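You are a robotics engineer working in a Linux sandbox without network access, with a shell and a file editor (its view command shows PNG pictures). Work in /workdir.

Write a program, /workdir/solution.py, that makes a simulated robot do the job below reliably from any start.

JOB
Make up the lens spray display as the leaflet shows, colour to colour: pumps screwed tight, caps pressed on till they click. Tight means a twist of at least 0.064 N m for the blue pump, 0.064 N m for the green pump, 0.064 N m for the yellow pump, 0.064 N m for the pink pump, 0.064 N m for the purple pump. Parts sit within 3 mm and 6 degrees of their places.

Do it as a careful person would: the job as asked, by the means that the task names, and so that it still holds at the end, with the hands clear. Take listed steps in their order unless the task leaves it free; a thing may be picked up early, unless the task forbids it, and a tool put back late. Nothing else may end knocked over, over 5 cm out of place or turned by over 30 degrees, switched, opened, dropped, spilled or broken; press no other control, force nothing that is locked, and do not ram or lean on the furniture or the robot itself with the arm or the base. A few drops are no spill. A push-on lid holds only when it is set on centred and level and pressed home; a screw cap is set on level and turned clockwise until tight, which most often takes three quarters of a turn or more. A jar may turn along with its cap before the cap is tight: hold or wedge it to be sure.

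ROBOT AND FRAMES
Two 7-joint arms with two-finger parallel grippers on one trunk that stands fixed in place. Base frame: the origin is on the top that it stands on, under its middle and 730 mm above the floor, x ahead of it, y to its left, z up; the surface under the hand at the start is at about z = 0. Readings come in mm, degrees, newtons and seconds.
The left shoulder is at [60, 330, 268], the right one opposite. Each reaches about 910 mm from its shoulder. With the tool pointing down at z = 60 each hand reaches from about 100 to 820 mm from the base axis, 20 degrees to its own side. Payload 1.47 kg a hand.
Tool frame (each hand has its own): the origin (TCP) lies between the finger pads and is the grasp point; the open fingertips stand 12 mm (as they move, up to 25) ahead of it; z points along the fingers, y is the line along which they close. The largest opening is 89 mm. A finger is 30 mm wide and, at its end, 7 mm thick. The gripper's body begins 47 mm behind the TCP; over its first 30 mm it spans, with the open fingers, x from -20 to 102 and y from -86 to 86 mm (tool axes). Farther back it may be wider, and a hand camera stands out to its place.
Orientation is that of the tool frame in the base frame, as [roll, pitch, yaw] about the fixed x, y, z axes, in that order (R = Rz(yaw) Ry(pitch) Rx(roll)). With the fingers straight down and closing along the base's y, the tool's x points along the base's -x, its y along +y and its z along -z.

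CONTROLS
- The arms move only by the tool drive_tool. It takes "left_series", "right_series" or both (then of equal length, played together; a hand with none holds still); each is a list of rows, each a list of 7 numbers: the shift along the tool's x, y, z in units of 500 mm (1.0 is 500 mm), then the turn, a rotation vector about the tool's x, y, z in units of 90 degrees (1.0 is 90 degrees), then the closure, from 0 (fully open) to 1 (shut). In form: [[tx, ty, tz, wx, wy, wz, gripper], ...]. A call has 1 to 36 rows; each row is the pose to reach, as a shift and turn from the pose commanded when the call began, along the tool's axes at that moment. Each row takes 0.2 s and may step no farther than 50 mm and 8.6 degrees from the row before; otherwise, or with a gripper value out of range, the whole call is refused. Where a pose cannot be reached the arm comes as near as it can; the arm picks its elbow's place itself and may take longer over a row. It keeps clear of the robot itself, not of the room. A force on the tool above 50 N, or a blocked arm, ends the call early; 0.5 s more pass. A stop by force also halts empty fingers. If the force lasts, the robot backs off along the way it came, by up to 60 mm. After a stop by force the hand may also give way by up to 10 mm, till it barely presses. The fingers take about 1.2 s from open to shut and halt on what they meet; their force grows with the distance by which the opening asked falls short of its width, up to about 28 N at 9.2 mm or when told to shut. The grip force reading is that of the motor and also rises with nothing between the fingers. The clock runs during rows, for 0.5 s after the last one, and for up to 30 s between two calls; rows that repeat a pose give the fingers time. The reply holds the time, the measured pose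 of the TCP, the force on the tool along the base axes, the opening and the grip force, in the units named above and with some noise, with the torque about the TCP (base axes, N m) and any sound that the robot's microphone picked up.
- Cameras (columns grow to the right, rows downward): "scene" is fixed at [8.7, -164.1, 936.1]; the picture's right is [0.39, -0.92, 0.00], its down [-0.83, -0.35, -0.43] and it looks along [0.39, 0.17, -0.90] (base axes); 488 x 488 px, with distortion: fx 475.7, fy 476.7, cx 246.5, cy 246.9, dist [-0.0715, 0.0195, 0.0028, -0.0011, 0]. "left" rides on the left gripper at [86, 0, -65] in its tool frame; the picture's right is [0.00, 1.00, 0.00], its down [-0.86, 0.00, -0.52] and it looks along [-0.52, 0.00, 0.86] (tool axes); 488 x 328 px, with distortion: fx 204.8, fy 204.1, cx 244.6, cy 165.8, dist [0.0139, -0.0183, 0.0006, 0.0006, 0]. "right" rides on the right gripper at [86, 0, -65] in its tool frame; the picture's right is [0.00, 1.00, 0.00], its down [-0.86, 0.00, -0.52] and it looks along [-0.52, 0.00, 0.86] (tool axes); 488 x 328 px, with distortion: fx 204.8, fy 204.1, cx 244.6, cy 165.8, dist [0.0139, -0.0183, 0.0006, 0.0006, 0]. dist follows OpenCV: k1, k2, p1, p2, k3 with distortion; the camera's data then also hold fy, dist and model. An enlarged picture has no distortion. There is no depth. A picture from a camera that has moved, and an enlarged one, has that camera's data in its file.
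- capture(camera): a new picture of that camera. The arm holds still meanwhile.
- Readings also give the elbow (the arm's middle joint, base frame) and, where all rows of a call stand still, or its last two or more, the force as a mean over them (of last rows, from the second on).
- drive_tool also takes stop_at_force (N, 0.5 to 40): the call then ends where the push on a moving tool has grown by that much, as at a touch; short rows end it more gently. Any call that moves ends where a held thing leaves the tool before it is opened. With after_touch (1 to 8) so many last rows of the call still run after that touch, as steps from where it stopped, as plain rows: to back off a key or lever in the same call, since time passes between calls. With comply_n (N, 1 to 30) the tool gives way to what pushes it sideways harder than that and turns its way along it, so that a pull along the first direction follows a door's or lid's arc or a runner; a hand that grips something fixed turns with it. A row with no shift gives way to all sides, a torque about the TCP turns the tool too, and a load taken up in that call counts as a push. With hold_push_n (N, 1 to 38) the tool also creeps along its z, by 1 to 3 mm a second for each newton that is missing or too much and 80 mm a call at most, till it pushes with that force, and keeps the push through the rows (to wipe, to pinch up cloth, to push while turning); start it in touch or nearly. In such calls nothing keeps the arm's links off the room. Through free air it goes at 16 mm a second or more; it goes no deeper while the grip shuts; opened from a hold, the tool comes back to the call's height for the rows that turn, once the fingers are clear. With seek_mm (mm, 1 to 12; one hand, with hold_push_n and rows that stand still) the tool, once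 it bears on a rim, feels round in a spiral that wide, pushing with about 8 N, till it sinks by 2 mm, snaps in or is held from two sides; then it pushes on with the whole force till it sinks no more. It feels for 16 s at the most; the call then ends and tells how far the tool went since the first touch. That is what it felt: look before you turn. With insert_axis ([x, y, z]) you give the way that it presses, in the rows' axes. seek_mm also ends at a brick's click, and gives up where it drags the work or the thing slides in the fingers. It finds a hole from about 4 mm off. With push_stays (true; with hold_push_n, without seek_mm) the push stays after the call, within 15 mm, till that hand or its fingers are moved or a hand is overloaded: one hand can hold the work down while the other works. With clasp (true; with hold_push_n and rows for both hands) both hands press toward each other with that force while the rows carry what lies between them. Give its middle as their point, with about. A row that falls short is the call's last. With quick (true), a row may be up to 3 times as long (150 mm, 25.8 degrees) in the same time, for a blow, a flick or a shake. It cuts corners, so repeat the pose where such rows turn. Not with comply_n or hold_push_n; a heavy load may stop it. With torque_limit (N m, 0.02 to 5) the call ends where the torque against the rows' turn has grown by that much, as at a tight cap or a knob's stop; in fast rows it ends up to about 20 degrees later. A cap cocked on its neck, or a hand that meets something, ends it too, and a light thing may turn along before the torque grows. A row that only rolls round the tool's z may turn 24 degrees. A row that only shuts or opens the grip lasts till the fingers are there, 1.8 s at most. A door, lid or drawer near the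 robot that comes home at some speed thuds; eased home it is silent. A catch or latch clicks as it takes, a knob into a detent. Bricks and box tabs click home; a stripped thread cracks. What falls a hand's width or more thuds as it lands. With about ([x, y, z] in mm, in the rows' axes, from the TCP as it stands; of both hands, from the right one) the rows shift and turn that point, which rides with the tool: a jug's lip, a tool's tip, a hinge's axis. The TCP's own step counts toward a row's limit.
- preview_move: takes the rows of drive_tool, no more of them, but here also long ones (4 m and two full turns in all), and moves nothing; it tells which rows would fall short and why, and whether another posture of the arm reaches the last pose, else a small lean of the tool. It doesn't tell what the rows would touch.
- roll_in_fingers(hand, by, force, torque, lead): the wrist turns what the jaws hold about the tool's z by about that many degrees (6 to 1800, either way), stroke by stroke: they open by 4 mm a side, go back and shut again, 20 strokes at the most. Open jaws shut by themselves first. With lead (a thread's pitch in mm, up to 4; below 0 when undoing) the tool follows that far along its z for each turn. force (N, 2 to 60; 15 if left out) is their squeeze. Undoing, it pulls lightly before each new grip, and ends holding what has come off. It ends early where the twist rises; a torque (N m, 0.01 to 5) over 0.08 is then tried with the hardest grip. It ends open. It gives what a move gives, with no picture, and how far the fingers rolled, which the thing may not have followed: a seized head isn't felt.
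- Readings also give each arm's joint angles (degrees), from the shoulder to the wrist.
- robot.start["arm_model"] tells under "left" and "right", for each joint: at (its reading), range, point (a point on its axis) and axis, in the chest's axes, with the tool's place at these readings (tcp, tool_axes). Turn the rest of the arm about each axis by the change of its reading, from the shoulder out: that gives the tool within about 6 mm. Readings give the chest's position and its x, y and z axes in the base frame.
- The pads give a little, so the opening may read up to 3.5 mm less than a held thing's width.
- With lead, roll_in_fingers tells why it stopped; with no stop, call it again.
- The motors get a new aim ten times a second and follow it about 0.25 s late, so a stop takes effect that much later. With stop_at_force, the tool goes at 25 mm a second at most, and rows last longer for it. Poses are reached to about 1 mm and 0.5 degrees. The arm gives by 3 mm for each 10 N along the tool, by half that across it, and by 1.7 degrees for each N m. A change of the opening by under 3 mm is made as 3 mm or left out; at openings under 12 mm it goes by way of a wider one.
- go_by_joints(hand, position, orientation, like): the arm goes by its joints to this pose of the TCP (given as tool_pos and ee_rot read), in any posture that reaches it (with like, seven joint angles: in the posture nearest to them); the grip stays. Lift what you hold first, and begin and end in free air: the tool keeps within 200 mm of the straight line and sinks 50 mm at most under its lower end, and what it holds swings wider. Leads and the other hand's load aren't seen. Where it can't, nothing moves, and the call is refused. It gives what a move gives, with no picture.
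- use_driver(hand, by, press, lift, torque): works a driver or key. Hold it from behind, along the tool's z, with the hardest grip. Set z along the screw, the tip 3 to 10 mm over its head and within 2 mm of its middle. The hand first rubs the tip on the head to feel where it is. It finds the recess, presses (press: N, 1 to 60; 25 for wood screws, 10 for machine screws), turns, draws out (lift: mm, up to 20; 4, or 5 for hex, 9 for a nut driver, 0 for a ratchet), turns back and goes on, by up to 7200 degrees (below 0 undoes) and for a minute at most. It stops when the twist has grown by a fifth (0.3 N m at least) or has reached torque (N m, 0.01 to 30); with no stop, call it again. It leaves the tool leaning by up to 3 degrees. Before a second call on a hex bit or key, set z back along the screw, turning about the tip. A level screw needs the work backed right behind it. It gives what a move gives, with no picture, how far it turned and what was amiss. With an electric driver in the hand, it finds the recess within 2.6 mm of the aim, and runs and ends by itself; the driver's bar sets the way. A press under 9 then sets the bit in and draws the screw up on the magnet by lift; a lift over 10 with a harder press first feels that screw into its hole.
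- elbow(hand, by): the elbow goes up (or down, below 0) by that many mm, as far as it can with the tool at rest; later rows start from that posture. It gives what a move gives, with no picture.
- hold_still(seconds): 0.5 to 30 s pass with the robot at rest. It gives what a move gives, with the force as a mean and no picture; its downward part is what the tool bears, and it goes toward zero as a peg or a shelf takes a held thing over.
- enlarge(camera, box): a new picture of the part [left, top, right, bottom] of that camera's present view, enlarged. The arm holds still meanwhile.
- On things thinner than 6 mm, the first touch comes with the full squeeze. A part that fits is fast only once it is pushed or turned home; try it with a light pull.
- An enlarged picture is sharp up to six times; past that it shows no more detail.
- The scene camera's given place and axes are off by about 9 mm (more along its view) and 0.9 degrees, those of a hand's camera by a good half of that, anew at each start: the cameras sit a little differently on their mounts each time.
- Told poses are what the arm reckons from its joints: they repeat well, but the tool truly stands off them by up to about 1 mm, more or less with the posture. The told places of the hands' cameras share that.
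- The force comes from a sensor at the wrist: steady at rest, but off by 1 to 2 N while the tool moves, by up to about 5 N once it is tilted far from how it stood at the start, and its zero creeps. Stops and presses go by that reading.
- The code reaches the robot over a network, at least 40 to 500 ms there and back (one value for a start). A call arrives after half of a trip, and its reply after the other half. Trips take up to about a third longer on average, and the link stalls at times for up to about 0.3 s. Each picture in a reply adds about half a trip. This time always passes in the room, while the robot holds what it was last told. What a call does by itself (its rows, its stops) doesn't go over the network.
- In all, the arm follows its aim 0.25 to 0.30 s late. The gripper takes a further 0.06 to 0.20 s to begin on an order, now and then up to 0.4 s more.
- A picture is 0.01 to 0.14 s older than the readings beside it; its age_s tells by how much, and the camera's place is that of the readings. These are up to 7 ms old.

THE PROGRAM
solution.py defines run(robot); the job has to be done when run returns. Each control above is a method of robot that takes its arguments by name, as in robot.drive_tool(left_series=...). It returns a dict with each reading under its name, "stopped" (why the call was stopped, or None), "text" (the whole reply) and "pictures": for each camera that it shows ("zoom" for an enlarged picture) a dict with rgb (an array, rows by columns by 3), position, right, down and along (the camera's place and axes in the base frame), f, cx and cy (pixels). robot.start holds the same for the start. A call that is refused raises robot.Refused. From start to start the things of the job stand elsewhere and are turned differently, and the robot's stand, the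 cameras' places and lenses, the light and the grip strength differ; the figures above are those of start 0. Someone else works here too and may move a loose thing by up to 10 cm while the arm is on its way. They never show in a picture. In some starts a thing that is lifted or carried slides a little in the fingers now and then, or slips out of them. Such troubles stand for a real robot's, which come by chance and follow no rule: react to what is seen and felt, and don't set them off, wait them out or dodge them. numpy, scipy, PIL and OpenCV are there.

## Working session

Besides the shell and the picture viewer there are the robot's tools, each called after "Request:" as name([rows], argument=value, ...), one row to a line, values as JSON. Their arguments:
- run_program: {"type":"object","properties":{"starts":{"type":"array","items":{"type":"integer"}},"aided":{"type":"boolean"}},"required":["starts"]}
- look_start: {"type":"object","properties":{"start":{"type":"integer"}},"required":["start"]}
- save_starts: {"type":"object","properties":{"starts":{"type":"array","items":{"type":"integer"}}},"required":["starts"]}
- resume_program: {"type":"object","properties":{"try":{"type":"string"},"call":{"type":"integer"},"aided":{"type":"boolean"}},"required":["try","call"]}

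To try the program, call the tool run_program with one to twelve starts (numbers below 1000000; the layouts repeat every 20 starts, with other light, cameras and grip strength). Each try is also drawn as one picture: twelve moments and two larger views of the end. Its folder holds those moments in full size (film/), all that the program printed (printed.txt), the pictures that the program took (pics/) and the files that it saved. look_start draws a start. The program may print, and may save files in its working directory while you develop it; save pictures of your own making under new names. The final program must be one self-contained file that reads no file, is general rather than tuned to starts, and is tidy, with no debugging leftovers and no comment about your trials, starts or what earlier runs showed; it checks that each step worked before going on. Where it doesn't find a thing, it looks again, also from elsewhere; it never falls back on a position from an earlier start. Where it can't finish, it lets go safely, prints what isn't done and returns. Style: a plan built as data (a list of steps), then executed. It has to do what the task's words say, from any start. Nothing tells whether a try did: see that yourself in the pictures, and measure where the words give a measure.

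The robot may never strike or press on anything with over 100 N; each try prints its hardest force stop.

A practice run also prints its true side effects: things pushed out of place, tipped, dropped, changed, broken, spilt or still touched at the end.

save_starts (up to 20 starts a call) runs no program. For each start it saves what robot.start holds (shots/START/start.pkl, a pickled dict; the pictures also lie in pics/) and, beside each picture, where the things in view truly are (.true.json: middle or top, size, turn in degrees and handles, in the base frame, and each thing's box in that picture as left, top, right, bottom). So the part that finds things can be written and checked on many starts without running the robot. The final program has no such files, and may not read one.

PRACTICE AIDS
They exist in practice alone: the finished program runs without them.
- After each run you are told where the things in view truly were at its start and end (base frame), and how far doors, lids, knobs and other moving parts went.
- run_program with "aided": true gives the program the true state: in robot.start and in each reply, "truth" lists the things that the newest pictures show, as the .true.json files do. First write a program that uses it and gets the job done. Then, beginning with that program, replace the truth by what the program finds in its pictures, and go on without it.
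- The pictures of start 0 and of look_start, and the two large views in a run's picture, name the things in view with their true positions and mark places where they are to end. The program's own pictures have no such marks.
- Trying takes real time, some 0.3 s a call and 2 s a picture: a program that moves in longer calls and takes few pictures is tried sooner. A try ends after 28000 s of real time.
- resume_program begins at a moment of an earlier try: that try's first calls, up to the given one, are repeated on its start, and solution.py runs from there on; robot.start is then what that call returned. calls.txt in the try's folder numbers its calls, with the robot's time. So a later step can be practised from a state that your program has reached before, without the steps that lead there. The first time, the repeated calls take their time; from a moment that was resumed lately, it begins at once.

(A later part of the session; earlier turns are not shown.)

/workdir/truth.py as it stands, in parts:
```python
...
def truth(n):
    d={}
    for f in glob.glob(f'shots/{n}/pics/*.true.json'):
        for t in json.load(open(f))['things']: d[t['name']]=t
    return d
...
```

```bash
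cd /workdir && ls && cat src/a_geometry.py && cat src/b_motion.py
```

```text
dev
last.sh
mont.py
pics
runs
shots
solution.py
src
start0
truth.py
"""Makes up the lens spray display: bottles, pumps, caps and header card.

Lengths are in mm, angles in degrees, forces in N. A pose is a 4 x 4 matrix in the base frame.
"""
import re
from dataclasses import dataclass, field
from functools import lru_cache
from itertools import permutations, product

import cv2
import numpy as np
from scipy.ndimage import gaussian_filter1d, map_coordinates
from scipy.optimize import least_squares, linear_sum_assignment
from scipy.spatial.transform import Rotation

HANDS = ("left", "right")
COLOURS = ("blue", "green", "yellow", "pink", "purple")


class Trouble(Exception):
    """A step did not go as planned; it may be tried again."""


# ---------------------------------------------------------------- poses

def shift(x=0.0, y=0.0, z=0.0):
    pose = np.eye(4)
    pose[:3, 3] = x, y, z
    return pose


def turn(x=0.0, y=0.0, z=0.0):
    """The turn by a rotation vector."""
    pose = np.eye(4)
    pose[:3, :3] = Rotation.from_rotvec([x, y, z], degrees=True).as_matrix()
    return pose


def inverse(pose):
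    return np.linalg.inv(pose)


def apply(pose, points):
    return np.asarray(points, float) @ pose[:3, :3].T + pose[:3, 3]


def rotvec(pose):
    return Rotation.from_matrix(pose[..., :3, :3]).as_rotvec(degrees=True)


def norm(v):
    return np.linalg.norm(v, axis=-1)


def heading(v):
    return float(np.degrees(np.arctan2(v[1], v[0])))


def lean(pose):
    """How far the pose's z is from upright."""
    return float(np.degrees(np.arccos(np.clip(pose[2, 2], -1, 1))))


def wrap(angle, period=360.0):
    return (angle + period / 2) % period - period / 2


def flat(x, y, yaw=0.0, z=0.0):
    return shift(x, y, z) @ turn(z=yaw)


def between(a, b, part):
    """The pose that lies a part of the way from a to b."""
    step = inverse(a) @ b
    return a @ shift(*step[:3, 3] * part) @ turn(*rotvec(step) * part)


def aim(yaw=0.0, tilt=0.0):
    """Fingers down, camera looking toward yaw; tilt swings the fingers toward the camera's side."""
    return turn(z=yaw) @ turn(y=180 + tilt)


# ---------------------------------------------------------------- the arms

FULL_OPENING = 89.0
FINGER_HALF_WIDTH = 16.0

# Spheres round the links of the outstretched arm: link, x, y, z from the shoulder, radius.
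LINK_SPHERES = np.array(
    [(0, 0, 0, z, 50) for z in (-235, -195, -155, -115)]
    + [(1, 0, 0, z, 50) for z in (-75, -35, 0)]
    + [(2, 0, y, z, 48) for y, z in ((45, 0), (85, 0), (85, 55), (80, 110), (40, 110), (0, 110), (0, 155))]
    + [(3, x, 0, z, 48) for x, z in ((0, 200), (25, 245), (52, 293))]
    + [(4, x, y, z, 45) for x, y, z in ((52, -45, 293), (52, -85, 293), (15, -85, 335), (-25, -80, 380),
                                       (-25, -40, 380), (-25, 0, 380), (-25, 0, 425))]
    + [(5, -25, y, z, r) for y, z, r in ((0, 470, 42), (-25, 515, 38), (-60, 550, 34), (-70, 590, 34), (-60, 635, 42))]
    + [(6, x, 0, z, 43) for x, z in ((-25, 635), (-65, 635), (-101, 610), (-101, 650), (-101, 690))]
    + [(7, -101, 0, 730, 42)], float)


def fingertip(width):
    """How far the fingertips stand ahead of the TCP at this opening."""
    return float(np.sqrt(55.0 ** 2 - (width / 2 - 8.9) ** 2) - 30.0)


@lru_cache(maxsize=None)
def hand_spheres(width):
    """Spheres that fill the gripper at this opening: x, y, z in the tool frame, radius."""
    tip, pad = fingertip(width), width / 2
    knuckle = np.array([pad + 11, tip - 46])
    elbow = np.array([np.interp(width, (0, 40, 89), (40, 61, 78)), np.interp(width, (0, 40, 89), (-46, -48, -65))])
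    half = [(x, pad + 3.5, tip - z, 3.5) for x in np.linspace(-12.5, 12.5, 5) for z in (3.5, 9, 16, 24, 32, 39)]
    half += [(x, pad + 9, tip - z, 4.5) for x in (-4, 4) for z in (13, 21, 29, 37)]
    half += [(x, *knuckle, 8) for x in (-8, 8)]
    half += [(0, *(knuckle + (elbow - knuckle) * k), 9) for k in (0.33, 0.66, 1.0)]
    half += [(0, (elbow[0] + 50) / 2, elbow[1] - 14, 10), (0, 33, -66, 23), (0, 28, -95, 29), (0, 15, -125, 36)]
    half += [(-45, 7, z, 17) for z in (-88, -108)]
    middle = [(0, 0, -66, 23), (0, 0, -95, 29), (91, 0, -79, 24), (50, 0, -110, 9), (66, 0, -100, 9)]
    return np.array(half + [(x, -y, z, r) for x, y, z, r in half] + middle, float)


class Arm:
    """Forward and inverse kinematics of one arm, for many postures at once."""

    def __init__(self, model, chest):
        axes = np.array(model["axis"]) @ chest[:3, :3].T
        axes /= norm(axes)[:, None]
        points = apply(chest, model["point"])
        self.set_joints(axes, points)
        upright = self.links(-np.array([model["at"]]))[0]
        tool = chest @ shift(*model["tcp"])
        tool[:3, :3] = Rotation.from_matrix(chest[:3, :3] @ np.transpose(model["tool_axes"])).as_matrix()
        self.tool_upright = upright[7] @ tool
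        self.set_joints(np.einsum("jab,jb->ja", upright[:7, :3, :3], axes),
                        np.array([apply(link, point) for link, point in zip(upright, points)]))
        self.low, self.high = np.transpose(model["range"])
        self.shoulder = self.points[0]
        self.side = np.sign(self.shoulder[1] - chest[1, 3])
        self.sphere_link = LINK_SPHERES[:, 0].astype(int)
        self.sphere_centres = self.shoulder + LINK_SPHERES[:, 1:4] * (1, -self.side, 1) @ chest[:3, :3].T

    def set_joints(self, axes, points):
        self.axes, self.points = axes, points
        self.twists = np.zeros((7, 4, 4))
        self.twists[:, :3, :3] = np.cross(np.eye(3), axes[:, None])
        self.twists[:, :3, 3] = np.cross(points, axes)

    def links(self, joints):
        """For each posture, how the base and the seven links have moved from the outstretched arm."""
        angles = np.radians(joints)[..., None, None]
        steps = np.eye(4) + np.sin(angles) * self.twists + (1 - np.cos(angles)) * (self.twists @ self.twists)
        chain = [np.broadcast_to(np.eye(4), (len(joints), 4, 4))]
        for j in range(7):
            chain.append(chain[-1] @ steps[:, j])
        return np.stack(chain, 1)

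    def tool(self, joints):
        return self.links(joints)[:, 7] @ self.tool_upright

    def spheres(self, joints):
        """The centres of the link spheres, and the tool's pose, for each posture."""
        links = self.links(joints)
        moved = links[:, self.sphere_link]
        centres = np.einsum("nsab,sb->nsa", moved[..., :3, :3], self.sphere_centres) + moved[..., :3, 3]
        return centres, links[:, 7] @ self.tool_upright

    def slack(self, joints):
        """How far each posture is from the nearest end of a joint's range."""
        return np.minimum(joints - self.low, self.high - joints).min(-1)

    def solve(self, poses, seeds, rounds=40, ease=0.0):
        """Postures near the seeds that reach the poses, and which of them do. Ease leads off the joints' ends."""
        joints = np.array(seeds, float)
        middle, span = (self.low + self.high) / 2, (self.high - self.low) / 2
        for k in range(rounds + 1):
            links = self.links(joints)
            tool = links[:, 7] @ self.tool_upright
            error = np.c_[(poses[..., :3, 3] - tool[:, :3, 3]) / 300,
                          np.radians(rotvec(poses[..., :3, :3] @ tool[:, :3, :3].transpose(0, 2, 1)))]
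            if k == rounds:
                return joints, norm(error) < 2e-3
            axes = np.einsum("njab,jb->nja", links[:, :7, :3, :3], self.axes)
            points = np.einsum("njab,jb->nja", links[:, :7, :3, :3], self.points) + links[:, :7, :3, 3]
            jacobian = np.concatenate([np.cross(axes, tool[:, None, :3, 3] - points) / 300, axes], 2)
            pull = -ease * ((joints - middle) / span) ** 5 * (k < rounds - 6)
            error -= np.einsum("nja,nj->na", jacobian, pull)
            gram = jacobian.transpose(0, 2, 1) @ jacobian + 1e-3 * np.eye(6)
            step = np.degrees((jacobian @ np.linalg.solve(gram, error[..., None]))[..., 0] + pull)
            step /= np.maximum(1, abs(step).max(1) / 25)[:, None]
            joints = np.clip(joints + step, self.low + 2, self.high - 2)


# ---------------------------------------------------------------- keeping clear

LINK_MARGIN = 8.0
TRAVEL_MARGIN = 14.0
JOINT_SLACK = 8.0
MOST_LEAN_OF_BOTTLE = 25.0


def box(pose, low, high):
    """A solid: the frame of its middle, and its half sizes."""
    low, high = np.array(low, float), np.array(high, float)
    return pose @ shift(*(low + high) / 2), (high - low) / 2


# The camera mast on the trunk.
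MAST = [box(shift(), (-45, -45, 0), (45, 45, 90)), box(shift(), (-135, -27, 70), (78, 27, 118)),
        box(shift(-25, 0, 110) @ turn(y=-14), (-32, -18, 0), (32, 18, 900))]


class Space:
    """The room as one arm meets it, with a given opening and load."""

    def __init__(self, arm, solids, other_arm, width, load=None):
        self.arm, self.other_arm = arm, other_arm
        self.frames = np.array([inverse(pose) for pose, _ in solids])
        self.halves = np.array([half for _, half in solids])
        reach = np.array([abs(pose[:3, :3]) @ half for pose, half in solids])
        middles = np.array([pose[:3, 3] for pose, _ in solids])
        self.lows, self.highs = middles - reach, middles + reach
        self.hand = hand_spheres(round(width))
        if load is not None:
            self.hand = np.vstack([self.hand, load])
        self.bulky = (self.hand[:, 3] > 8) | (np.arange(len(self.hand)) % 7 == 0)

    def room_gap(self, centres, radii):
        """For each set of spheres, the least gap to the table and the solids; 40 stands for ample."""
        points, radii = centres.reshape(-1, 3), np.tile(radii, len(centres))
        gaps = np.minimum(points[:, 2] - radii, 40.0)
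        low, high = points - radii[:, None] - 40, points + radii[:, None] + 40
        for k in np.flatnonzero(((self.lows < high.max(0)) & (self.highs > low.min(0))).all(1)):
            near = np.flatnonzero((low[:, 2] < self.highs[k, 2]) & (high[:, 1] > self.lows[k, 1])
                                  & (low[:, 1] < self.highs[k, 1]) & (high[:, 0] > self.lows[k, 0])
                                  & (low[:, 0] < self.highs[k, 0]))
            out = abs(apply(self.frames[k], points[near])) - self.halves[k]
            distance = norm(np.maximum(out, 0)) + np.minimum(out.max(1), 0)
            gaps[near] = np.minimum(gaps[near], distance - radii[near])
        return gaps.reshape(len(centres), -1).min(1)

    @staticmethod
    def sphere_gap(a, a_radii, b, b_radii):
        square = (a * a).sum(-1)[..., None] + (b * b).sum(-1)[..., None, :] - 2 * a @ np.swapaxes(b, -1, -2)
        return (np.sqrt(np.maximum(square, 0)) - a_radii[:, None] - b_radii).min((-1, -2))

    def hand_centres(self, poses):
        return self.hand[:, :3] @ poses[:, :3, :3].transpose(0, 2, 1) + poses[:, None, :3, 3]

    def hand_gap(self, poses):
        centres = self.hand_centres(np.asarray(poses))
        to_other = self.sphere_gap(centres[:, self.bulky], self.hand[self.bulky, 3],
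                                   self.other_arm[:, :3], self.other_arm[:, 3])
        return np.minimum(self.room_gap(centres, self.hand[:, 3]), to_other - LINK_MARGIN)

    def link_gap(self, joints):
        """The least gap of the links to the room, to the other arm and to their own arm, less a margin."""
        centres, tool = self.arm.spheres(joints)
        link, radii = self.arm.sphere_link, LINK_SPHERES[:, 4]
        moving, outer, inner = link >= 2, link >= 6, link <= 3
        hand, hand_radii = self.hand_centres(tool)[:, self.bulky], self.hand[self.bulky, 3]
        forearm = (link == 4) | (link == 5)
        return np.min([
            self.room_gap(centres[:, moving], radii[moving]) - LINK_MARGIN,
            self.sphere_gap(centres[:, moving], radii[moving], self.other_arm[:, :3], self.other_arm[:, 3]) - 20,
            self.sphere_gap(centres[:, outer], radii[outer], centres[:, inner], radii[inner]),
            self.sphere_gap(centres[:, forearm], radii[forearm], centres[:, link <= 1], radii[link <= 1]),
            self.sphere_gap(centres[:, link == 5], radii[link == 5], centres[:, link == 2], radii[link == 2]) + 10,
            self.sphere_gap(hand, hand_radii, centres[:, link <= 5], radii[link <= 5]) - LINK_MARGIN], 0)

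    def follow(self, joints, poses):
        """Leads postures along straight moves through the poses: where they end, and their least slack."""
        slack = self.arm.slack(joints)
        for a, b in zip(poses, poses[1:]):
            step = inverse(a) @ b
            parts = int(max(norm(step[:3, 3]) / 35, norm(rotvec(step)) / 20)) + 1
            for k in range(1, parts + 1):
                if not (slack > 0).any():
                    return joints, slack
                before = joints
                joints, reached = self.arm.solve(between(a, b, k / parts), joints, rounds=4)
                smooth = abs(joints - before).max(1) < 32
                slack = np.where(reached & smooth & (self.link_gap(joints) > 0),
                                 np.minimum(slack, self.arm.slack(joints)), -1)
        return joints, slack

    def postures(self, poses, near):
        """Postures at the first pose from which the arm can go straight through the others, best first."""
        natural = np.array([[50, -20, -20, 120, -10, 75, 0], [75, -35, -50, 125, -25, 85, 0],
                            [10, -20, 25, 125, 10, 75, 0], [40, 20, 0, 90, 0, 70, 0],
                            [100, -50, -75, 130, -50, 90, 0], [-20, -55, 65, 135, 45, 90, 0],
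                            [50, -10, -20, 130, -70, 50, 0], [50, -10, 0, 130, 70, 50, 0],
                            [0, -60, 0, 150, 0, 100, 0], [95, 20, -10, 100, 0, 70, 0]], float)
        seeds = np.vstack([near, near] + [natural + (0, 0, 0, 0, 0, 0, roll) for roll in (-120, 0, 120)])
        seeds[1, 6] *= -1
        joints, reached = self.arm.solve(poses[0], seeds, rounds=28, ease=0.12)
        joints = joints[reached]
        if len(joints):
            joints = joints[self.link_gap(joints) > 4]
        if not len(joints):
            return joints
        _, slack = self.follow(joints, poses)
        odd = (abs(joints - natural[0]) * (0.5, 0.6, 0.6, 0.3, 0.6, 0.3, 0.1)).sum(1)
        cost = odd + 0.25 * abs(joints - near).max(1) + 4 * np.maximum(0, 30 - slack)
        good = slack > JOINT_SLACK
        return joints[good][np.argsort(cost[good])]

    def route(self, start, goal, rng, upright=None):
        """Postures between which the joints can go straight from start to goal, or None.

        Upright is a direction in the tool frame that has to keep pointing up."""
        arm = self.arm
        ends = np.array([start, goal])
        margin = min(TRAVEL_MARGIN, 0.7 * self.hand_gap(arm.tool(ends)).min() - 0.5)
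        link_margin = min(0.0, self.link_gap(ends).min() - 2)

        def clear(joints):
            tool = arm.tool(joints)
            far = np.minimum(*(norm(tool[:, :3, 3] - end[:3, 3]) for end in arm.tool(ends)))
            good = self.hand_gap(tool) > np.minimum(TRAVEL_MARGIN, margin + 0.15 * far)
            if upright is not None:
                good &= tool[:, 2, :3] @ upright > np.cos(np.radians(MOST_LEAN_OF_BOTTLE))
            return good & (self.link_gap(joints) > link_margin)

        def free(a, b):
            line = np.linspace(a, b, int(abs(b - a).max() / 1.5) + 3)[1:-1]
            return all(clear(line[k::4]).all() for k in (2, 0, 1, 3) if len(line[k::4]))

        nodes, known = ends, {}
        for spread in (None, 0, 15, 35, 60):
            if spread is not None:
                parts = np.r_[0, 0, 0, 1, 1, 1, rng.random(24)][:, None]
                seeds = start + (goal - start) * parts + rng.normal(0, 1, (30, 7)) * spread
                poses = arm.tool(seeds)
                poses[:, 2, 3] = np.maximum(poses[:, 2, 3], ends_height := arm.tool(ends)[:, 2, 3].min())
                poses[:, 2, 3] += np.tile([40, 100, 190], 10) * (poses[:, 2, 3] < ends_height + 250)
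                if upright is not None:
                    for pose in poses:
                        right = Rotation.align_vectors([0, 0, 1], pose[:3, :3] @ upright)[0]
                        pose[:3, :3] = right.as_matrix() @ pose[:3, :3]
                more, reached = arm.solve(poses, seeds, rounds=12)
                nodes = np.vstack([nodes, more[reached & clear(more)]])
            for _ in range(40):
                path = self.shortest(nodes, known)
                if path is None:
                    break
                for i, j in zip(path, path[1:]):
                    if (i, j) not in known:
                        known[i, j] = known[j, i] = free(nodes[i], nodes[j])
                if all(known[edge] for edge in zip(path, path[1:])):
                    return nodes[path]
        return None

    @staticmethod
    def shortest(nodes, known):
        """The shortest way from node 0 to node 1 over edges not known to be blocked."""
        cost = norm((nodes[:, None] - nodes) * (1, 1, 1, 1, 0.7, 0.7, 0.4)) + 25
        for edge, is_free in known.items():
            cost[edge] = cost[edge] * 0.8 if is_free else np.inf
        total = np.r_[0, np.full(len(nodes) - 1, np.inf)]
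        came = np.zeros(len(nodes), int)
        for _ in range(5):
            offer = total[:, None] + cost
            came = np.where(offer.min(0) < total, offer.argmin(0), came)
            total = np.minimum(total, offer.min(0))
        if not np.isfinite(total[1]):
            return None
        path = [1]
        while path[0]:
            path.insert(0, came[path[0]])
        return path


# ---------------------------------------------------------------- moving

class Link:
    """The line to the robot; it keeps the newest readings."""

    def __init__(self, robot):
        self.robot, self.reading = robot, robot.start

    def call(self, control, **arguments):
        try:
            reply = getattr(self.robot, control)(**arguments)
        except self.robot.Refused as why:
            raise Trouble(f"{control} was refused: {why}") from None
        if "left_tool_pos" in reply:
            self.reading = reply
        return reply


class Hand:
    """One arm with its gripper: readings and plain moves."""

    def __init__(self, link, name):
        start = link.robot.start
        chest = shift(*start["chest position"])
        chest[:3, :3] = np.transpose(start["chest axes"])
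        self.link, self.name = link, name
        self.arm = Arm(start["arm_model"][name], chest)
        self.ordered = self.pose
        self.closure = float(np.clip(1 - self.width / FULL_OPENING, 0, 1))

    def read(self, what):
        return np.array(self.link.reading[f"{self.name}_{what}"], float)

    @property
    def pose(self):
        pose = shift(*self.read("tool_pos"))
        pose[:3, :3] = Rotation.from_euler("xyz", self.read("ee_rot"), degrees=True).as_matrix()
        return pose

    @property
    def joints(self):
        return self.read("joint angles")

    @property
    def width(self):
        return float(self.read("gripper_width"))

    @property
    def force(self):
        return self.read("contact_force")

    def spheres(self):
        centres, tool = self.arm.spheres(self.joints[None])
        hand = hand_spheres(round(self.width))
        hand = hand[(hand[:, 3] > 8) | (np.arange(len(hand)) % 5 == 0)]
        return np.r_[np.c_[centres[0], LINK_SPHERES[:, 4]], np.c_[apply(tool[0], hand[:, :3]), hand[:, 3] + 4]]

    def drive(self, poses, **options):
        """Plays the poses as rows."""
        steps = inverse(self.ordered) @ np.array(poses)
        rows = np.c_[steps[:, :3, 3] / 500, rotvec(steps) / 90, np.full(len(steps), self.closure)]
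        reply = self.link.call("drive_tool", **{f"{self.name}_series": rows.tolist()}, **options)
        error = inverse(self.pose) @ poses[-1]
        astray = norm(error[:3, 3]) > 2.5 or norm(rotvec(error)) > 1.5
        self.ordered = self.pose if reply["stopped"] or astray else poses[-1]
        return reply

    def line(self, goal, pace=30.0, turn_pace=7.0, rest=0, **options):
        """Goes straight to the goal, pace mm a row, and rests there for so many rows."""
        step = inverse(self.ordered) @ goal
        count = int(min(36 - rest, max(norm(step[:3, 3]) / pace, norm(rotvec(step)) / turn_pace) + 1))
        poses = [between(self.ordered, goal, k / count) for k in range(1, count + 1)]
        return self.drive(poses + [goal] * rest, **options)

    def grip(self, width):
        self.closure = float(np.clip(1 - width / FULL_OPENING, 0, 1))
        return self.drive([self.ordered])

    def swing(self, joints):
        """Goes by the joints to a posture."""
        pose = self.arm.tool(joints[None])[0]
        angles = Rotation.from_matrix(pose[:3, :3]).as_euler("xyz", degrees=True)
        reply = self.link.call("go_by_joints", hand=self.name, position=pose[:3, 3].tolist(),
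                               orientation=angles.tolist(), like=joints.tolist())
        self.ordered = self.pose if reply["stopped"] else pose
        return reply
```

```bash
cd /workdir && cat dev/t.py && cat dev/e1.py && cat dev/rect.py && cat dev/fake.py && cat last.sh && cat truth.py && cat /tmp/b.py; ls runs
```

```text
import pickle,time
np.set_printoptions(precision=2,suppress=True,linewidth=200)
LOG=[]
_call=Link.call
def call(self,control,**k):
    r=_call(self,control,**k);LOG.append((control,k,r));return r
Link.call=call
def say(h,tag=''):
    r=h.link.reading;e=inverse(h.ordered)@h.pose
    print(tag,r['t'],h.pose[:3,3],'err',h.pose[:3,3]-h.ordered[:3,3],rotvec(e),'w',h.width,h.read('gripper_force'),'F',h.force,'M',h.read('moment'),'j7',h.joints[6],[l for l in r['text'].split('\n') if not l.startswith(('left_','right_','chest','t:')) and 'joints allow' not in l])
def T(r): return {t['name']:t for t in r.get('truth',[])}
def show(L,*names):
    t=T(L.call('capture',camera='scene'))
    for n in names: print('   ',{k:v for k,v in t.get(n,{}).items() if k!='size'})
    return t
def zoom(h,X,half):
    T_=h.pose; c=apply(T_,[86,0,-65]); ax=np.array([[0,1,0],[-.856,0,-.517],[-.517,0,.856]])@T_[:3,:3].T
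    v=ax@(np.array(X)-c); u=205*v[0]/v[2]+244; w=205*v[1]/v[2]+164; hw=half*205/v[2]; hh=hw*328/488
    return h.link.call('enlarge',camera=h.name,box=[int(x) for x in [max(0,u-hw),max(0,w-hh),min(488,u+hw),min(328,w+hh)]])
SOL=MAST+[box(shift(),(50,-200,0),(500,320,90)),box(shift(),(220,-275,0),(440,-235,165)),box(shift(),(540,-300,0),(750,700,270))]
def go(H,h,poses,width=None):
    o=[x for x in H.values() if x is not h][0]
    S=Space(h.arm,SOL,o.spheres(),h.width);t0=time.time()
    P=S.postures(poses,h.joints);t1=time.time()
    for q in P:
        path=S.route(h.joints,q,np.random.default_rng(0))
        if path is not None: break
    print('plan',len(P),len(path),t1-t0,time.time()-t1)
    for q in path[1:]:
        h.swing(q);print('   like',q,'got',h.joints-q);say(h,'swing')
def setup(robot):
    if 'arm_model' not in robot.start: robot.start['arm_model']=ARM
    L=Link(robot);H={n:Hand(L,n) for n in HANDS}
    for h in H.values():
        if h.read('gripper_force')>10: h.closure=1.
    return L,H
def save(): pickle.dump(LOG,open('log.pkl','wb'))
ARM= {'left': {'at': [39.92, -11.06, -13.02, 121.09, -2.63, 69.72, -151.94], 'range': [[-175.0, 175.0], [-116.0, 118.0], [-175.0, 175.0], [-3.0, 181.0], [-175.0, 175.0], [-95.0, 178.0], [-175.0, 175.0]], 'point': [[60.0, 330.0, 0.0], [60.0, 330.0, 0.0], [16.9, 366.1, 287.6], [63.0, 342.9, 297.4], [371.9, 182.4, 251.3], [371.9, 182.4, 251.3], [438.9, 146.6, 154.3]], 'axis': [[0.0, 0.0, -1.0], [0.6417, 0.7669, 0.0], [0.1471, -0.1231, -0.9814], [0.4557, 0.8891, -0.0432], [-0.8278, 0.4411, 0.3467], [0.4702, 0.8825, -0.0001], [0.0001, 0.0001, 1.0]], 'slides': [False, False, False, False, False, False, False], 'tcp': [438.9, 146.6, 4.5], 'tool_axes': [[-1.0, -0.0002, 0.0001], [-0.0002, 1.0, -0.0001], [-0.0001, -0.0001, -1.0]]},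 'right': {'at': [77.16, -37.65, -45.55, 126.29, -26.12, 82.85, -138.27], 'range': [[-175.0, 175.0], [-116.0, 118.0], [-175.0, 175.0], [-3.0, 181.0], [-175.0, 175.0], [-95.0, 178.0], [-175.0, 175.0]], 'point': [[60.0, -330.0, 0.0], [60.0, -330.0, 0.0], [20.2, -504.5, 232.0], [63.2, -484.4, 254.5], [346.0, -277.9, 281.1], [346.0, -277.9, 281.1], [402.8, -227.4, 184.2]], 'axis': [[0.0, 0.0, 1.0], [-0.975, 0.2222, 0.0], [-0.1357, -0.5955, 0.7918], [-0.5571, 0.7067, 0.436], [0.7407, 0.6603, -0.124], [-0.6656, 0.7464, -0.0008], [0.001, -0.0003, -1.0]], 'slides': [False, False, False, False, False, False, False], 'tcp': [403.0, -227.4, 34.4], 'tool_axes': [[-1.0, 0.0001, -0.001], [0.0001, 1.0, -0.0003], [0.001, -0.0003, -1.0]]}}
def run(robot):
  try:
    L,H=setup(robot);h=H['right']
    N=np.array([317.8,-29.8,85])
    Q=shift(N[0],N[1],102.5)@aim(0)
    h.line(Q,stop_at_force=4);say(h,'down')
    h.grip(0);say(h,'grip')
    t=lambda:show(L,'green pump','yellow bottle','counter block')
    t()
    for i in range(14):
        h.line(h.ordered@shift(z=.1)@turn(z=20),turn_pace=10,rest=2);say(h,f'{20*i+20}')
        if i%4==3: t()
        if abs(h.read('moment')[2])>.16: break
    t()
    zoom(h,N,50)
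  finally: save()
import numpy as np,cv2,pickle
from scipy.spatial.transform import Rotation as Rot
def proj(P,X):
    X=np.asarray(X,float);v=(X-P['position'])@np.array([P['right'],P['down'],P['along']]).T
    x=v[...,0]/v[...,2];y=v[...,1]/v[...,2]
    if 'dist' in P:
        k1,k2,p1,p2,k3=P['dist'];r2=x*x+y*y;k=1+k1*r2+k2*r2*r2
        x,y=x*k+2*p1*x*y+p2*(r2+2*x*x),y*k+p1*(r2+2*y*y)+2*p2*x*y
    return np.stack([P['f']*x+P['cx'],P.get('fy',P['f'])*y+P['cy']],-1)
def rect(P,o,a,b,ra,rb,s=3,grid=10,gain=1.5):
    A,Bb=np.meshgrid(np.arange(ra[0],ra[1],1/s),np.arange(rb[0],rb[1],1/s))
    uv=proj(P,np.array(o)+A[...,None]*np.array(a)+Bb[...,None]*np.array(b)).astype(np.float32)
    im=cv2.remap(P['rgb'],uv[...,0],uv[...,1],cv2.INTER_CUBIC)
    im=np.clip(255*(im/255.)**(1/gain),0,255).astype(np.uint8)
    ov=im.copy()
    for v in range(int(np.ceil(ra[0]/grid))*grid,int(ra[1]),grid):
        x=int(round((v-ra[0])*s));cv2.line(ov,(x,0),(x,im.shape[0]),(255,0,0) if v%(5*grid)==0 else (255,255,0),1)
    for v in range(int(np.ceil(rb[0]/grid))*grid,int(rb[1]),grid):
        x=int(round((v-rb[0])*s));cv2.line(ov,(0,x),(im.shape[1],x),(255,0,0) if v%(5*grid)==0 else (255,255,0),1)
    im=cv2.addWeighted(im,.7,ov,.3,0)
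    for v in range(int(np.ceil(ra[0]/grid/5))*grid*5,int(ra[1]),grid*5): cv2.putText(im,str(v),(int((v-ra[0])*s),12),0,.45,(255,255,255),1)
    for v in range(int(np.ceil(rb[0]/grid/5))*grid*5,int(rb[1]),grid*5): cv2.putText(im,str(v),(0,int((v-rb[0])*s)),0,.45,(255,255,255),1)
    return im
def pics(d):
    out=[];last=None
    for n,k,r in pickle.load(open(d+'/log.pkl','rb')):
        if 'left_tool_pos' in r: last=r
        for c,P in r.get('pictures',{}).items(): out.append((k.get('camera'),P,last,r))
    return out
def pose(r,h): return np.array(r[h+'_tool_pos']),Rot.from_euler('xyz',r[h+'_ee_rot'],degrees=True).as_matrix()
import pickle,sys,numpy as np,copy
class Fake:
    class Refused(Exception): pass
    def __init__(s,g,start):
        s.g=g;s.start=start;s.r={k:v for k,v in start.items() if k not in('pictures','arm_model')}
        s.arm={h:g['Arm'](start['arm_model'][h],g['shift'](*start['chest position'])) for h in('left','right')}
        s.r['t']=0;s.r['text']='';s.r['stopped']=None
    def set(s,h,q):
        T=s.arm[h].tool(np.array([q]))[0];s.r[h+'_joint angles']=list(q);s.r[h+'_tool_pos']=list(T[:3,3]);s.r[h+'_ee_rot']=list(s.g['Rotation'].from_matrix(T[:3,:3]).as_euler('xyz',degrees=True))
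    def go_by_joints(s,hand,position,orientation,like):
        s.r['t']+=1+abs(np.array(like)-s.r[hand+'_joint angles']).max()/60;s.set(hand,like);return dict(s.r)
    def drive_tool(s,**k):
        g=s.g
        for h in('left','right'):
            if h+'_series' in k:
                q=np.array([s.r[h+'_joint angles']]);T0=s.arm[h].tool(q)[0];prev=np.eye(4)
                assert len(k[h+'_series'])<=36
                for row in k[h+'_series']:
                    D=g['shift'](*np.array(row[:3])*500)@g['turn'](*np.array(row[3:6])*90);st=g['inverse'](prev)@D;prev=D
                    assert g['norm'](st[:3,3])<=50 and (g['norm'](g['rotvec'](st))<=8.6 or g['norm'](g['rotvec'](st)[:2])<1e-6)
                    q,ok=s.arm[h].solve(T0@D,q,rounds=4);s.r['t']+=.2
                s.set(h,q[0]);s.r[h+'_gripper_width']=89*(1-row[6])
        s.r['t']+=.7;return dict(s.r)
    def capture(s,**k): return {}
    def enlarge(s,**k): return {}
    def hold_still(s,**k): return dict(s.r)
if __name__=='__main__':
    g={};exec(open('solution.py').read(),g)
    st=pickle.load(open('shots/2/start.pkl','rb'))
    if len(sys.argv)>1: st.update(pickle.load(open(sys.argv[1],'rb'))[int(sys.argv[2])][2])
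    g['save']=lambda:0
    g['run'](Fake(g,st))
d=$(ls -d runs/* | tail -1); echo $d; date; sed "s/\"[a-z]* joints allow[^\"]*\",\? \?//" $d/printed.txt | cut -c1-${1:-330} | grep -v '^zoom'; python3 mont.py pics/a.png 3 ${2:-1} $(ls $d/pics/*.png | grep -v /000_ | grep -v scene| head -20)
import json,pickle,glob
def truth(n):
    d={}
    for f in glob.glob(f'shots/{n}/pics/*.true.json'):
        for t in json.load(open(f))['things']: d[t['name']]=t
    return d
if __name__=='__main__':
  for n in range(20):
    d=truth(n); s=pickle.load(open(f'shots/{n}/start.pkl','rb'))
    print('---',n,s['left_tool_pos'],s['right_tool_pos'],s['chest position'], s['pictures']['scene']['position'])
    print('; '.join(f"{k}:{[int(x) for x in t['centre']]} y{t['yaw']:.0f} t{t['tilt']}"+(str(t['size']) if 'block' in k or 'card' in k or k=='blue bottle' else '') for k,t in sorted(d.items(),key=lambda kv:kv[0].split()[::-1])))
import sys;sys.path.insert(0,'dev');sys.path.insert(0,'.')
from rect import *;from mont import mont;from PIL import Image
from scipy.optimize import least_squares
from scipy.ndimage import map_coordinates,gaussian_filter1d
np.set_printoptions(precision=2,suppress=True,linewidth=200)
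L=pics('runs/005_start2')
def cor(P,r,h,x):
    p,R=pose(r,h);Q=dict(P);D=R@Rot.from_rotvec(x[3:6],degrees=True).as_matrix()@R.T
    Q['position']=P['position']+R@x[:3]
    for k in('right','down','along'):Q[k]=D@P[k]
    return Q
def rectpts(cx,cy,a,b,na,nb):
    P=[];T=[]
    for s in(-1,1):
        for t in np.linspace(-.75,.75,na): P.append([cx+t*a,cy+s*b]);T.append([1,0])
        for t in np.linspace(-.6,.6,nb): P.append([cx+s*a,cy+t*b]);T.append([0,1])
    return np.array(P),np.array(T)
# block frame: x along the row, y toward slot
def model(d):
    pa,pb,py,sa,sb,sy,ta,tb,ty,pitch=d
    parts=[rectpts(pitch*k,py,pa,pb,5,5) for k in range(-2,3)]+[rectpts(0,sy,sa,sb,20,1)]+[rectpts(pitch*k,ty,ta,tb,4,1) for k in range(-2,3)]
    P=np.vstack([p for p,t in parts]);T=np.vstack([t for p,t in parts])
    return np.c_[P,np.full(len(P),28.)],np.c_[T,np.zeros(len(P))]
def world(P,b):
    R=Rot.from_euler('z',b[2],degrees=True).as_matrix();return P@R.T+[b[0],b[1],0]
cal={}
for h,idx,x0 in (('left',range(6),[0,7,-2,-.13,-.98,-.19]),('right',range(16,22),[-2,.7,3,.14,-1.1,.28])):
    x=np.array(x0+[330,-30,-90]+[14.3,14.3,-12,101,2.1,26.5,14.5,4.5,-33.5,50])
    for it,rng in enumerate((7,5,3,2,2,2)):
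        obs=[]
        P,T=model(x[9:])
        for i in idx:
            Q=cor(L[i][1],L[i][2],h,x);u=proj(Q,world(P,x[6:9]));t=proj(Q,world(P+T,x[6:9]))-u;n=np.c_[-t[:,1],t[:,0]];n/=np.linalg.norm(n,axis=1)[:,None]
            s=np.arange(-rng-2,rng+2.01,.25);S=u[:,None]+s[None,:,None]*n[:,None]
            v=np.stack([map_coordinates(Q['rgb'][...,c].astype(float),[S[...,1],S[...,0]],order=1) for c in range(3)],-1)
            g=np.linalg.norm(gaussian_filter1d(v,2.5,axis=1,order=1),axis=2)[:,8:-8];k=g.argmax(1)
            ok=(k>0)&(k<g.shape[1]-1)&(u[:,0]>8)&(u[:,0]<480)&(u[:,1]>8)&(u[:,1]<320);k=np.clip(k,1,g.shape[1]-2);r=np.arange(len(k))
            off=s[8:-8][k]+.25*.5*(g[r,k-1]-g[r,k+1])/(g[r,k-1]-2*g[r,k]+g[r,k+1]-1e-9)
            obs.append((i,ok,u+off[:,None]*n,n))
        def f(y):
            P,T=model(y[9:]);W=world(P,y[6:9])
            return np.concatenate([((proj(cor(L[i][1],L[i][2],h,y),W)-u)*n).sum(1)[ok] for i,ok,u,n in obs]+[(y[-1:]-50)*100,(y[9:]-x[9:])*(100 if it<2 else 0),[(y[11]+12)*100]])
        s=least_squares(f,x,loss='soft_l1',f_scale=.3);x=s.x
    print(h,x[:9],x[9:],np.median(abs(s.fun)));cal[h]=x
    for i,ok,u,n in obs:
        W=world(model(x[9:])[0],x[6:9])
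        s=least_squares(lambda y:((proj(cor(L[i][1],L[i][2],h,x),W+y)-u)*n).sum(1)[ok],[0,0,0],loss='soft_l1',f_scale=.3);print('  view',i,s.x,np.median(abs(s.fun)))
pickle.dump(cal,open('/tmp/cal.pkl','wb'))
C=lambda i:cor(L[i][1],L[i][2],L[i][0],cal[L[i][0]])
a=rect(C(0),[330,-30,28],[0,1,0],[1,0,0],(-140,0),(-45,45),8,grid=2,gain=1.8)
c=rect(C(11),[234,-15,11.5],[1,0,0],[0,-1,0],(-50,50),(-16,16),12,grid=2,gain=1.5)
mont([Image.fromarray(i) for i in (a,c)],'pics/a.png',1)
002_start2
003_start2
004_start2
005_start2
006_start2
007_start2
008_start2
009_start2
010_start2
011_start2
```

```bash
cd /workdir && python3 -c "
from truth import *
for k,t in truth(2).items(): print(k,t)
"; for d in 006 007 008 009 010; do echo == $d; cat runs/${d}_start2/calls.txt | cut -c1-150 | head -70; done; ls dev
```

```text
counter block {'name': 'counter block', 'centre': [330.0, -30.0, 14.0], 'size': [260.0, 80.0, 28.0], 'yaw': -90.0, 'tilt': 0, 'foot_top_z': [0.0, 28.0], 'box': [-14, -16, 207, 61]}
blue bottle {'name': 'blue bottle', 'centre': [401.0, 178.0, 39.0], 'size': [28.0, 28.0, 77.0], 'yaw': 44.0, 'tilt': 0, 'foot_top_z': [0.0, 77.0], 'box': [248, 64, 278, 100]}
green bottle {'name': 'green bottle', 'centre': [108.0, 142.0, 39.0], 'size': [28.0, 28.0, 77.0], 'yaw': -178.0, 'tilt': 0, 'foot_top_z': [0.0, 77.0]}
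yellow bottle {'name': 'yellow bottle', 'centre': [348.0, 221.0, 39.0], 'size': [28.0, 28.0, 77.0], 'yaw': -76.0, 'tilt': 0, 'foot_top_z': [0.0, 77.0], 'box': [282, 19, 317, 53]}
pink bottle {'name': 'pink bottle', 'centre': [445.0, 262.0, 39.0], 'size': [28.0, 28.0, 77.0], 'yaw': 110.0, 'tilt': 0, 'foot_top_z': [0.0, 77.0], 'box': [300, 97, 334, 131]}
purple bottle {'name': 'purple bottle', 'centre': [246.0, 195.0, 39.0], 'size': [28.0, 28.0, 77.0], 'yaw': -147.0, 'tilt': 0, 'foot_top_z': [0.0, 77.0]}
header card {'name': 'header card', 'centre': [330.0, -253.0, 83.0], 'size': [200.0, 3.0, 160.0], 'yaw': 0.0, 'tilt': 2, 'foot_top_z': [3.0, 163.0]}
blue pump {'name': 'blue pump', 'centre': [156.0, 211.0, 12.0], 'size': [23.0, 23.0, 82.0], 'yaw': -24.0, 'tilt': 90, 'foot_top_z': [0.0, 23.0]}
blue cap {'name': 'blue cap', 'centre': [436.0, -311.0, 12.0], 'size': [20.0, 20.0, 24.0], 'yaw': 51.0, 'tilt': 0, 'foot_top_z': [0.0, 24.0]}
green pump {'name': 'green pump', 'centre': [171.0, -241.0, 12.0], 'size': [23.0, 23.0, 82.0], 'yaw': 77.0, 'tilt': 90, 'foot_top_z': [0.0, 23.0]}
green cap {'name': 'green cap', 'centre': [281.0, -195.0, 12.0], 'size': [20.0, 20.0, 24.0], 'yaw': 25.0, 'tilt': 0, 'foot_top_z': [0.0, 24.0]}
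yellow pump {'name': 'yellow pump', 'centre': [234.0, -15.0, 12.0], 'size': [23.0, 23.0, 82.0], 'yaw': 3.0, 'tilt': 90, 'foot_top_z': [0.0, 23.0]}
yellow cap {'name': 'yellow cap', 'centre': [243.0, 59.0, 12.0], 'size': [20.0, 20.0, 24.0], 'yaw': -6.0, 'tilt': 0, 'foot_top_z': [0.0, 24.0]}
pink pump {'name': 'pink pump', 'centre': [410.0, 94.0, 12.0], 'size': [23.0, 23.0, 82.0], 'yaw': -69.0, 'tilt': 90, 'foot_top_z': [0.0, 23.0], 'box': [178, 74, 230, 99]}
pink cap {'name': 'pink cap', 'centre': [154.0, -59.0, 12.0], 'size': [20.0, 20.0, 24.0], 'yaw': 90.0, 'tilt': 0, 'foot_top_z': [0.0, 24.0]}
purple pump {'name': 'purple pump', 'centre': [106.0, -30.0, 12.0], 'size': [23.0, 23.0, 82.0], 'yaw': -89.0, 'tilt': 90, 'foot_top_z': [0.0, 23.0]}
== 006
1 1.5 s go_by_joints
2 7.1 s go_by_joints
3 8.7 s drive_tool
4 10.6 s drive_tool
5 10.9 s enlarge
6 13.3 s drive_tool
7 14.8 s drive_tool
8 15.2 s enlarge
9 18.0 s drive_tool
10 19.5 s drive_tool
11 19.9 s enlarge
12 22.3 s drive_tool
13 23.6 s hold_still
14 24.0 s capture
15 25.6 s drive_tool
16 27.4 s drive_tool
17 27.8 s capture
18 30.0 s go_by_joints
19 31.9 s go_by_joints
20 32.3 s enlarge
== 007
1 1.5 s go_by_joints
2 7.1 s go_by_joints
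3 8.7 s drive_tool
4 10.6 s drive_tool
5 10.9 s enlarge
6 13.3 s drive_tool
7 14.8 s drive_tool
8 15.2 s enlarge
9 18.0 s drive_tool
10 19.5 s drive_tool
11 19.9 s enlarge
12 22.3 s drive_tool
13 23.6 s hold_still
14 24.0 s capture
15 25.6 s drive_tool
16 27.4 s drive_tool
17 27.8 s capture
18 30.0 s go_by_joints
19 31.9 s go_by_joints
20 37.8 s go_by_joints
21 39.7 s drive_tool
22 41.5 s drive_tool
23 42.8 s drive_tool
24 44.1 s drive_tool
25 45.5 s drive_tool
== 008
1 1.5 s go_by_joints
2 7.1 s go_by_joints
3 8.7 s drive_tool
4 10.6 s drive_tool
5 10.9 s enlarge
6 13.3 s drive_tool
7 14.8 s drive_tool
8 15.2 s enlarge
9 18.0 s drive_tool
10 19.5 s drive_tool
11 19.9 s enlarge
12 22.3 s drive_tool
13 23.6 s hold_still
14 24.0 s capture
15 25.6 s drive_tool
16 27.4 s drive_tool
17 27.8 s capture
18 30.0 s go_by_joints
19 31.9 s go_by_joints
20 37.8 s go_by_joints
21 39.7 s drive_tool
22 41.5 s drive_tool
23 42.8 s drive_tool
24 44.1 s drive_tool
25 45.5 s drive_tool
26 45.8 s enlarge
27 47.7 s drive_tool
28 49.8 s drive_tool
29 50.2 s enlarge
30 54.5 s drive_tool
31 55.6 s drive_tool
32 56.7 s drive_tool
33 57.1 s enlarge
34 58.3 s drive_tool
35 58.6 s enlarge
36 60.1 s drive_tool
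37 60.5 s enlarge
38 61.0 s capture
39 62.7 s drive_tool
40 63.2 s enlarge
41 63.7 s capture
42 65.0 s drive_tool
43 72.1 s go_by_joints
44 72.4 s enlarge
== 009
1 1.5 s go_by_joints
2 7.1 s go_by_joints
3 8.7 s drive_tool
4 10.6 s drive_tool
5 10.9 s enlarge
6 13.3 s drive_tool
7 14.8 s drive_tool
8 15.2 s enlarge
9 18.0 s drive_tool
10 19.5 s drive_tool
11 19.9 s enlarge
12 22.3 s drive_tool
13 23.6 s hold_still
14 24.0 s capture
15 25.6 s drive_tool
16 27.4 s drive_tool
17 27.8 s capture
18 30.0 s go_by_joints
19 31.9 s go_by_joints
20 37.8 s go_by_joints
21 39.7 s drive_tool
22 41.5 s drive_tool
23 42.8 s drive_tool
24 44.1 s drive_tool
25 45.5 s drive_tool
26 45.8 s enlarge
27 47.7 s drive_tool
28 49.8 s drive_tool
== 010
1 1.5 s go_by_joints
2 7.1 s go_by_joints
3 8.7 s drive_tool
4 10.6 s drive_tool
5 10.9 s enlarge
6 13.3 s drive_tool
7 14.8 s drive_tool
8 15.2 s enlarge
9 18.0 s drive_tool
10 19.5 s drive_tool
11 19.9 s enlarge
12 22.3 s drive_tool
13 23.6 s hold_still
14 24.0 s capture
15 25.6 s drive_tool
16 27.4 s drive_tool
17 27.8 s capture
18 30.0 s go_by_joints
19 31.9 s go_by_joints
20 37.8 s go_by_joints
21 39.7 s drive_tool
22 41.5 s drive_tool
23 42.8 s drive_tool
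24 44.1 s drive_tool
25 45.5 s drive_tool
26 45.8 s enlarge
27 47.7 s drive_tool
28 49.8 s drive_tool
29 55.9 s go_by_joints
30 57.4 s drive_tool
31 58.5 s drive_tool
32 59.6 s drive_tool
33 60.7 s drive_tool
34 61.8 s drive_tool
35 62.9 s drive_tool
36 64.1 s drive_tool
37 65.3 s drive_tool
38 66.4 s drive_tool
39 67.6 s drive_tool
40 68.6 s drive_tool
41 69.7 s drive_tool
42 70.7 s drive_tool
43 71.8 s drive_tool
44 72.2 s enlarge
45 75.2 s drive_tool
46 75.5 s enlarge
47 77.6 s drive_tool
48 77.9 s enlarge
49 78.4 s capture
50 80.0 s drive_tool
51 80.4 s enlarge
52 80.8 s capture
53 82.6 s drive_tool
54 85.1 s go_by_joints
55 85.5 s enlarge
base.py
e1.py
fake.py
rect.py
t.py
```

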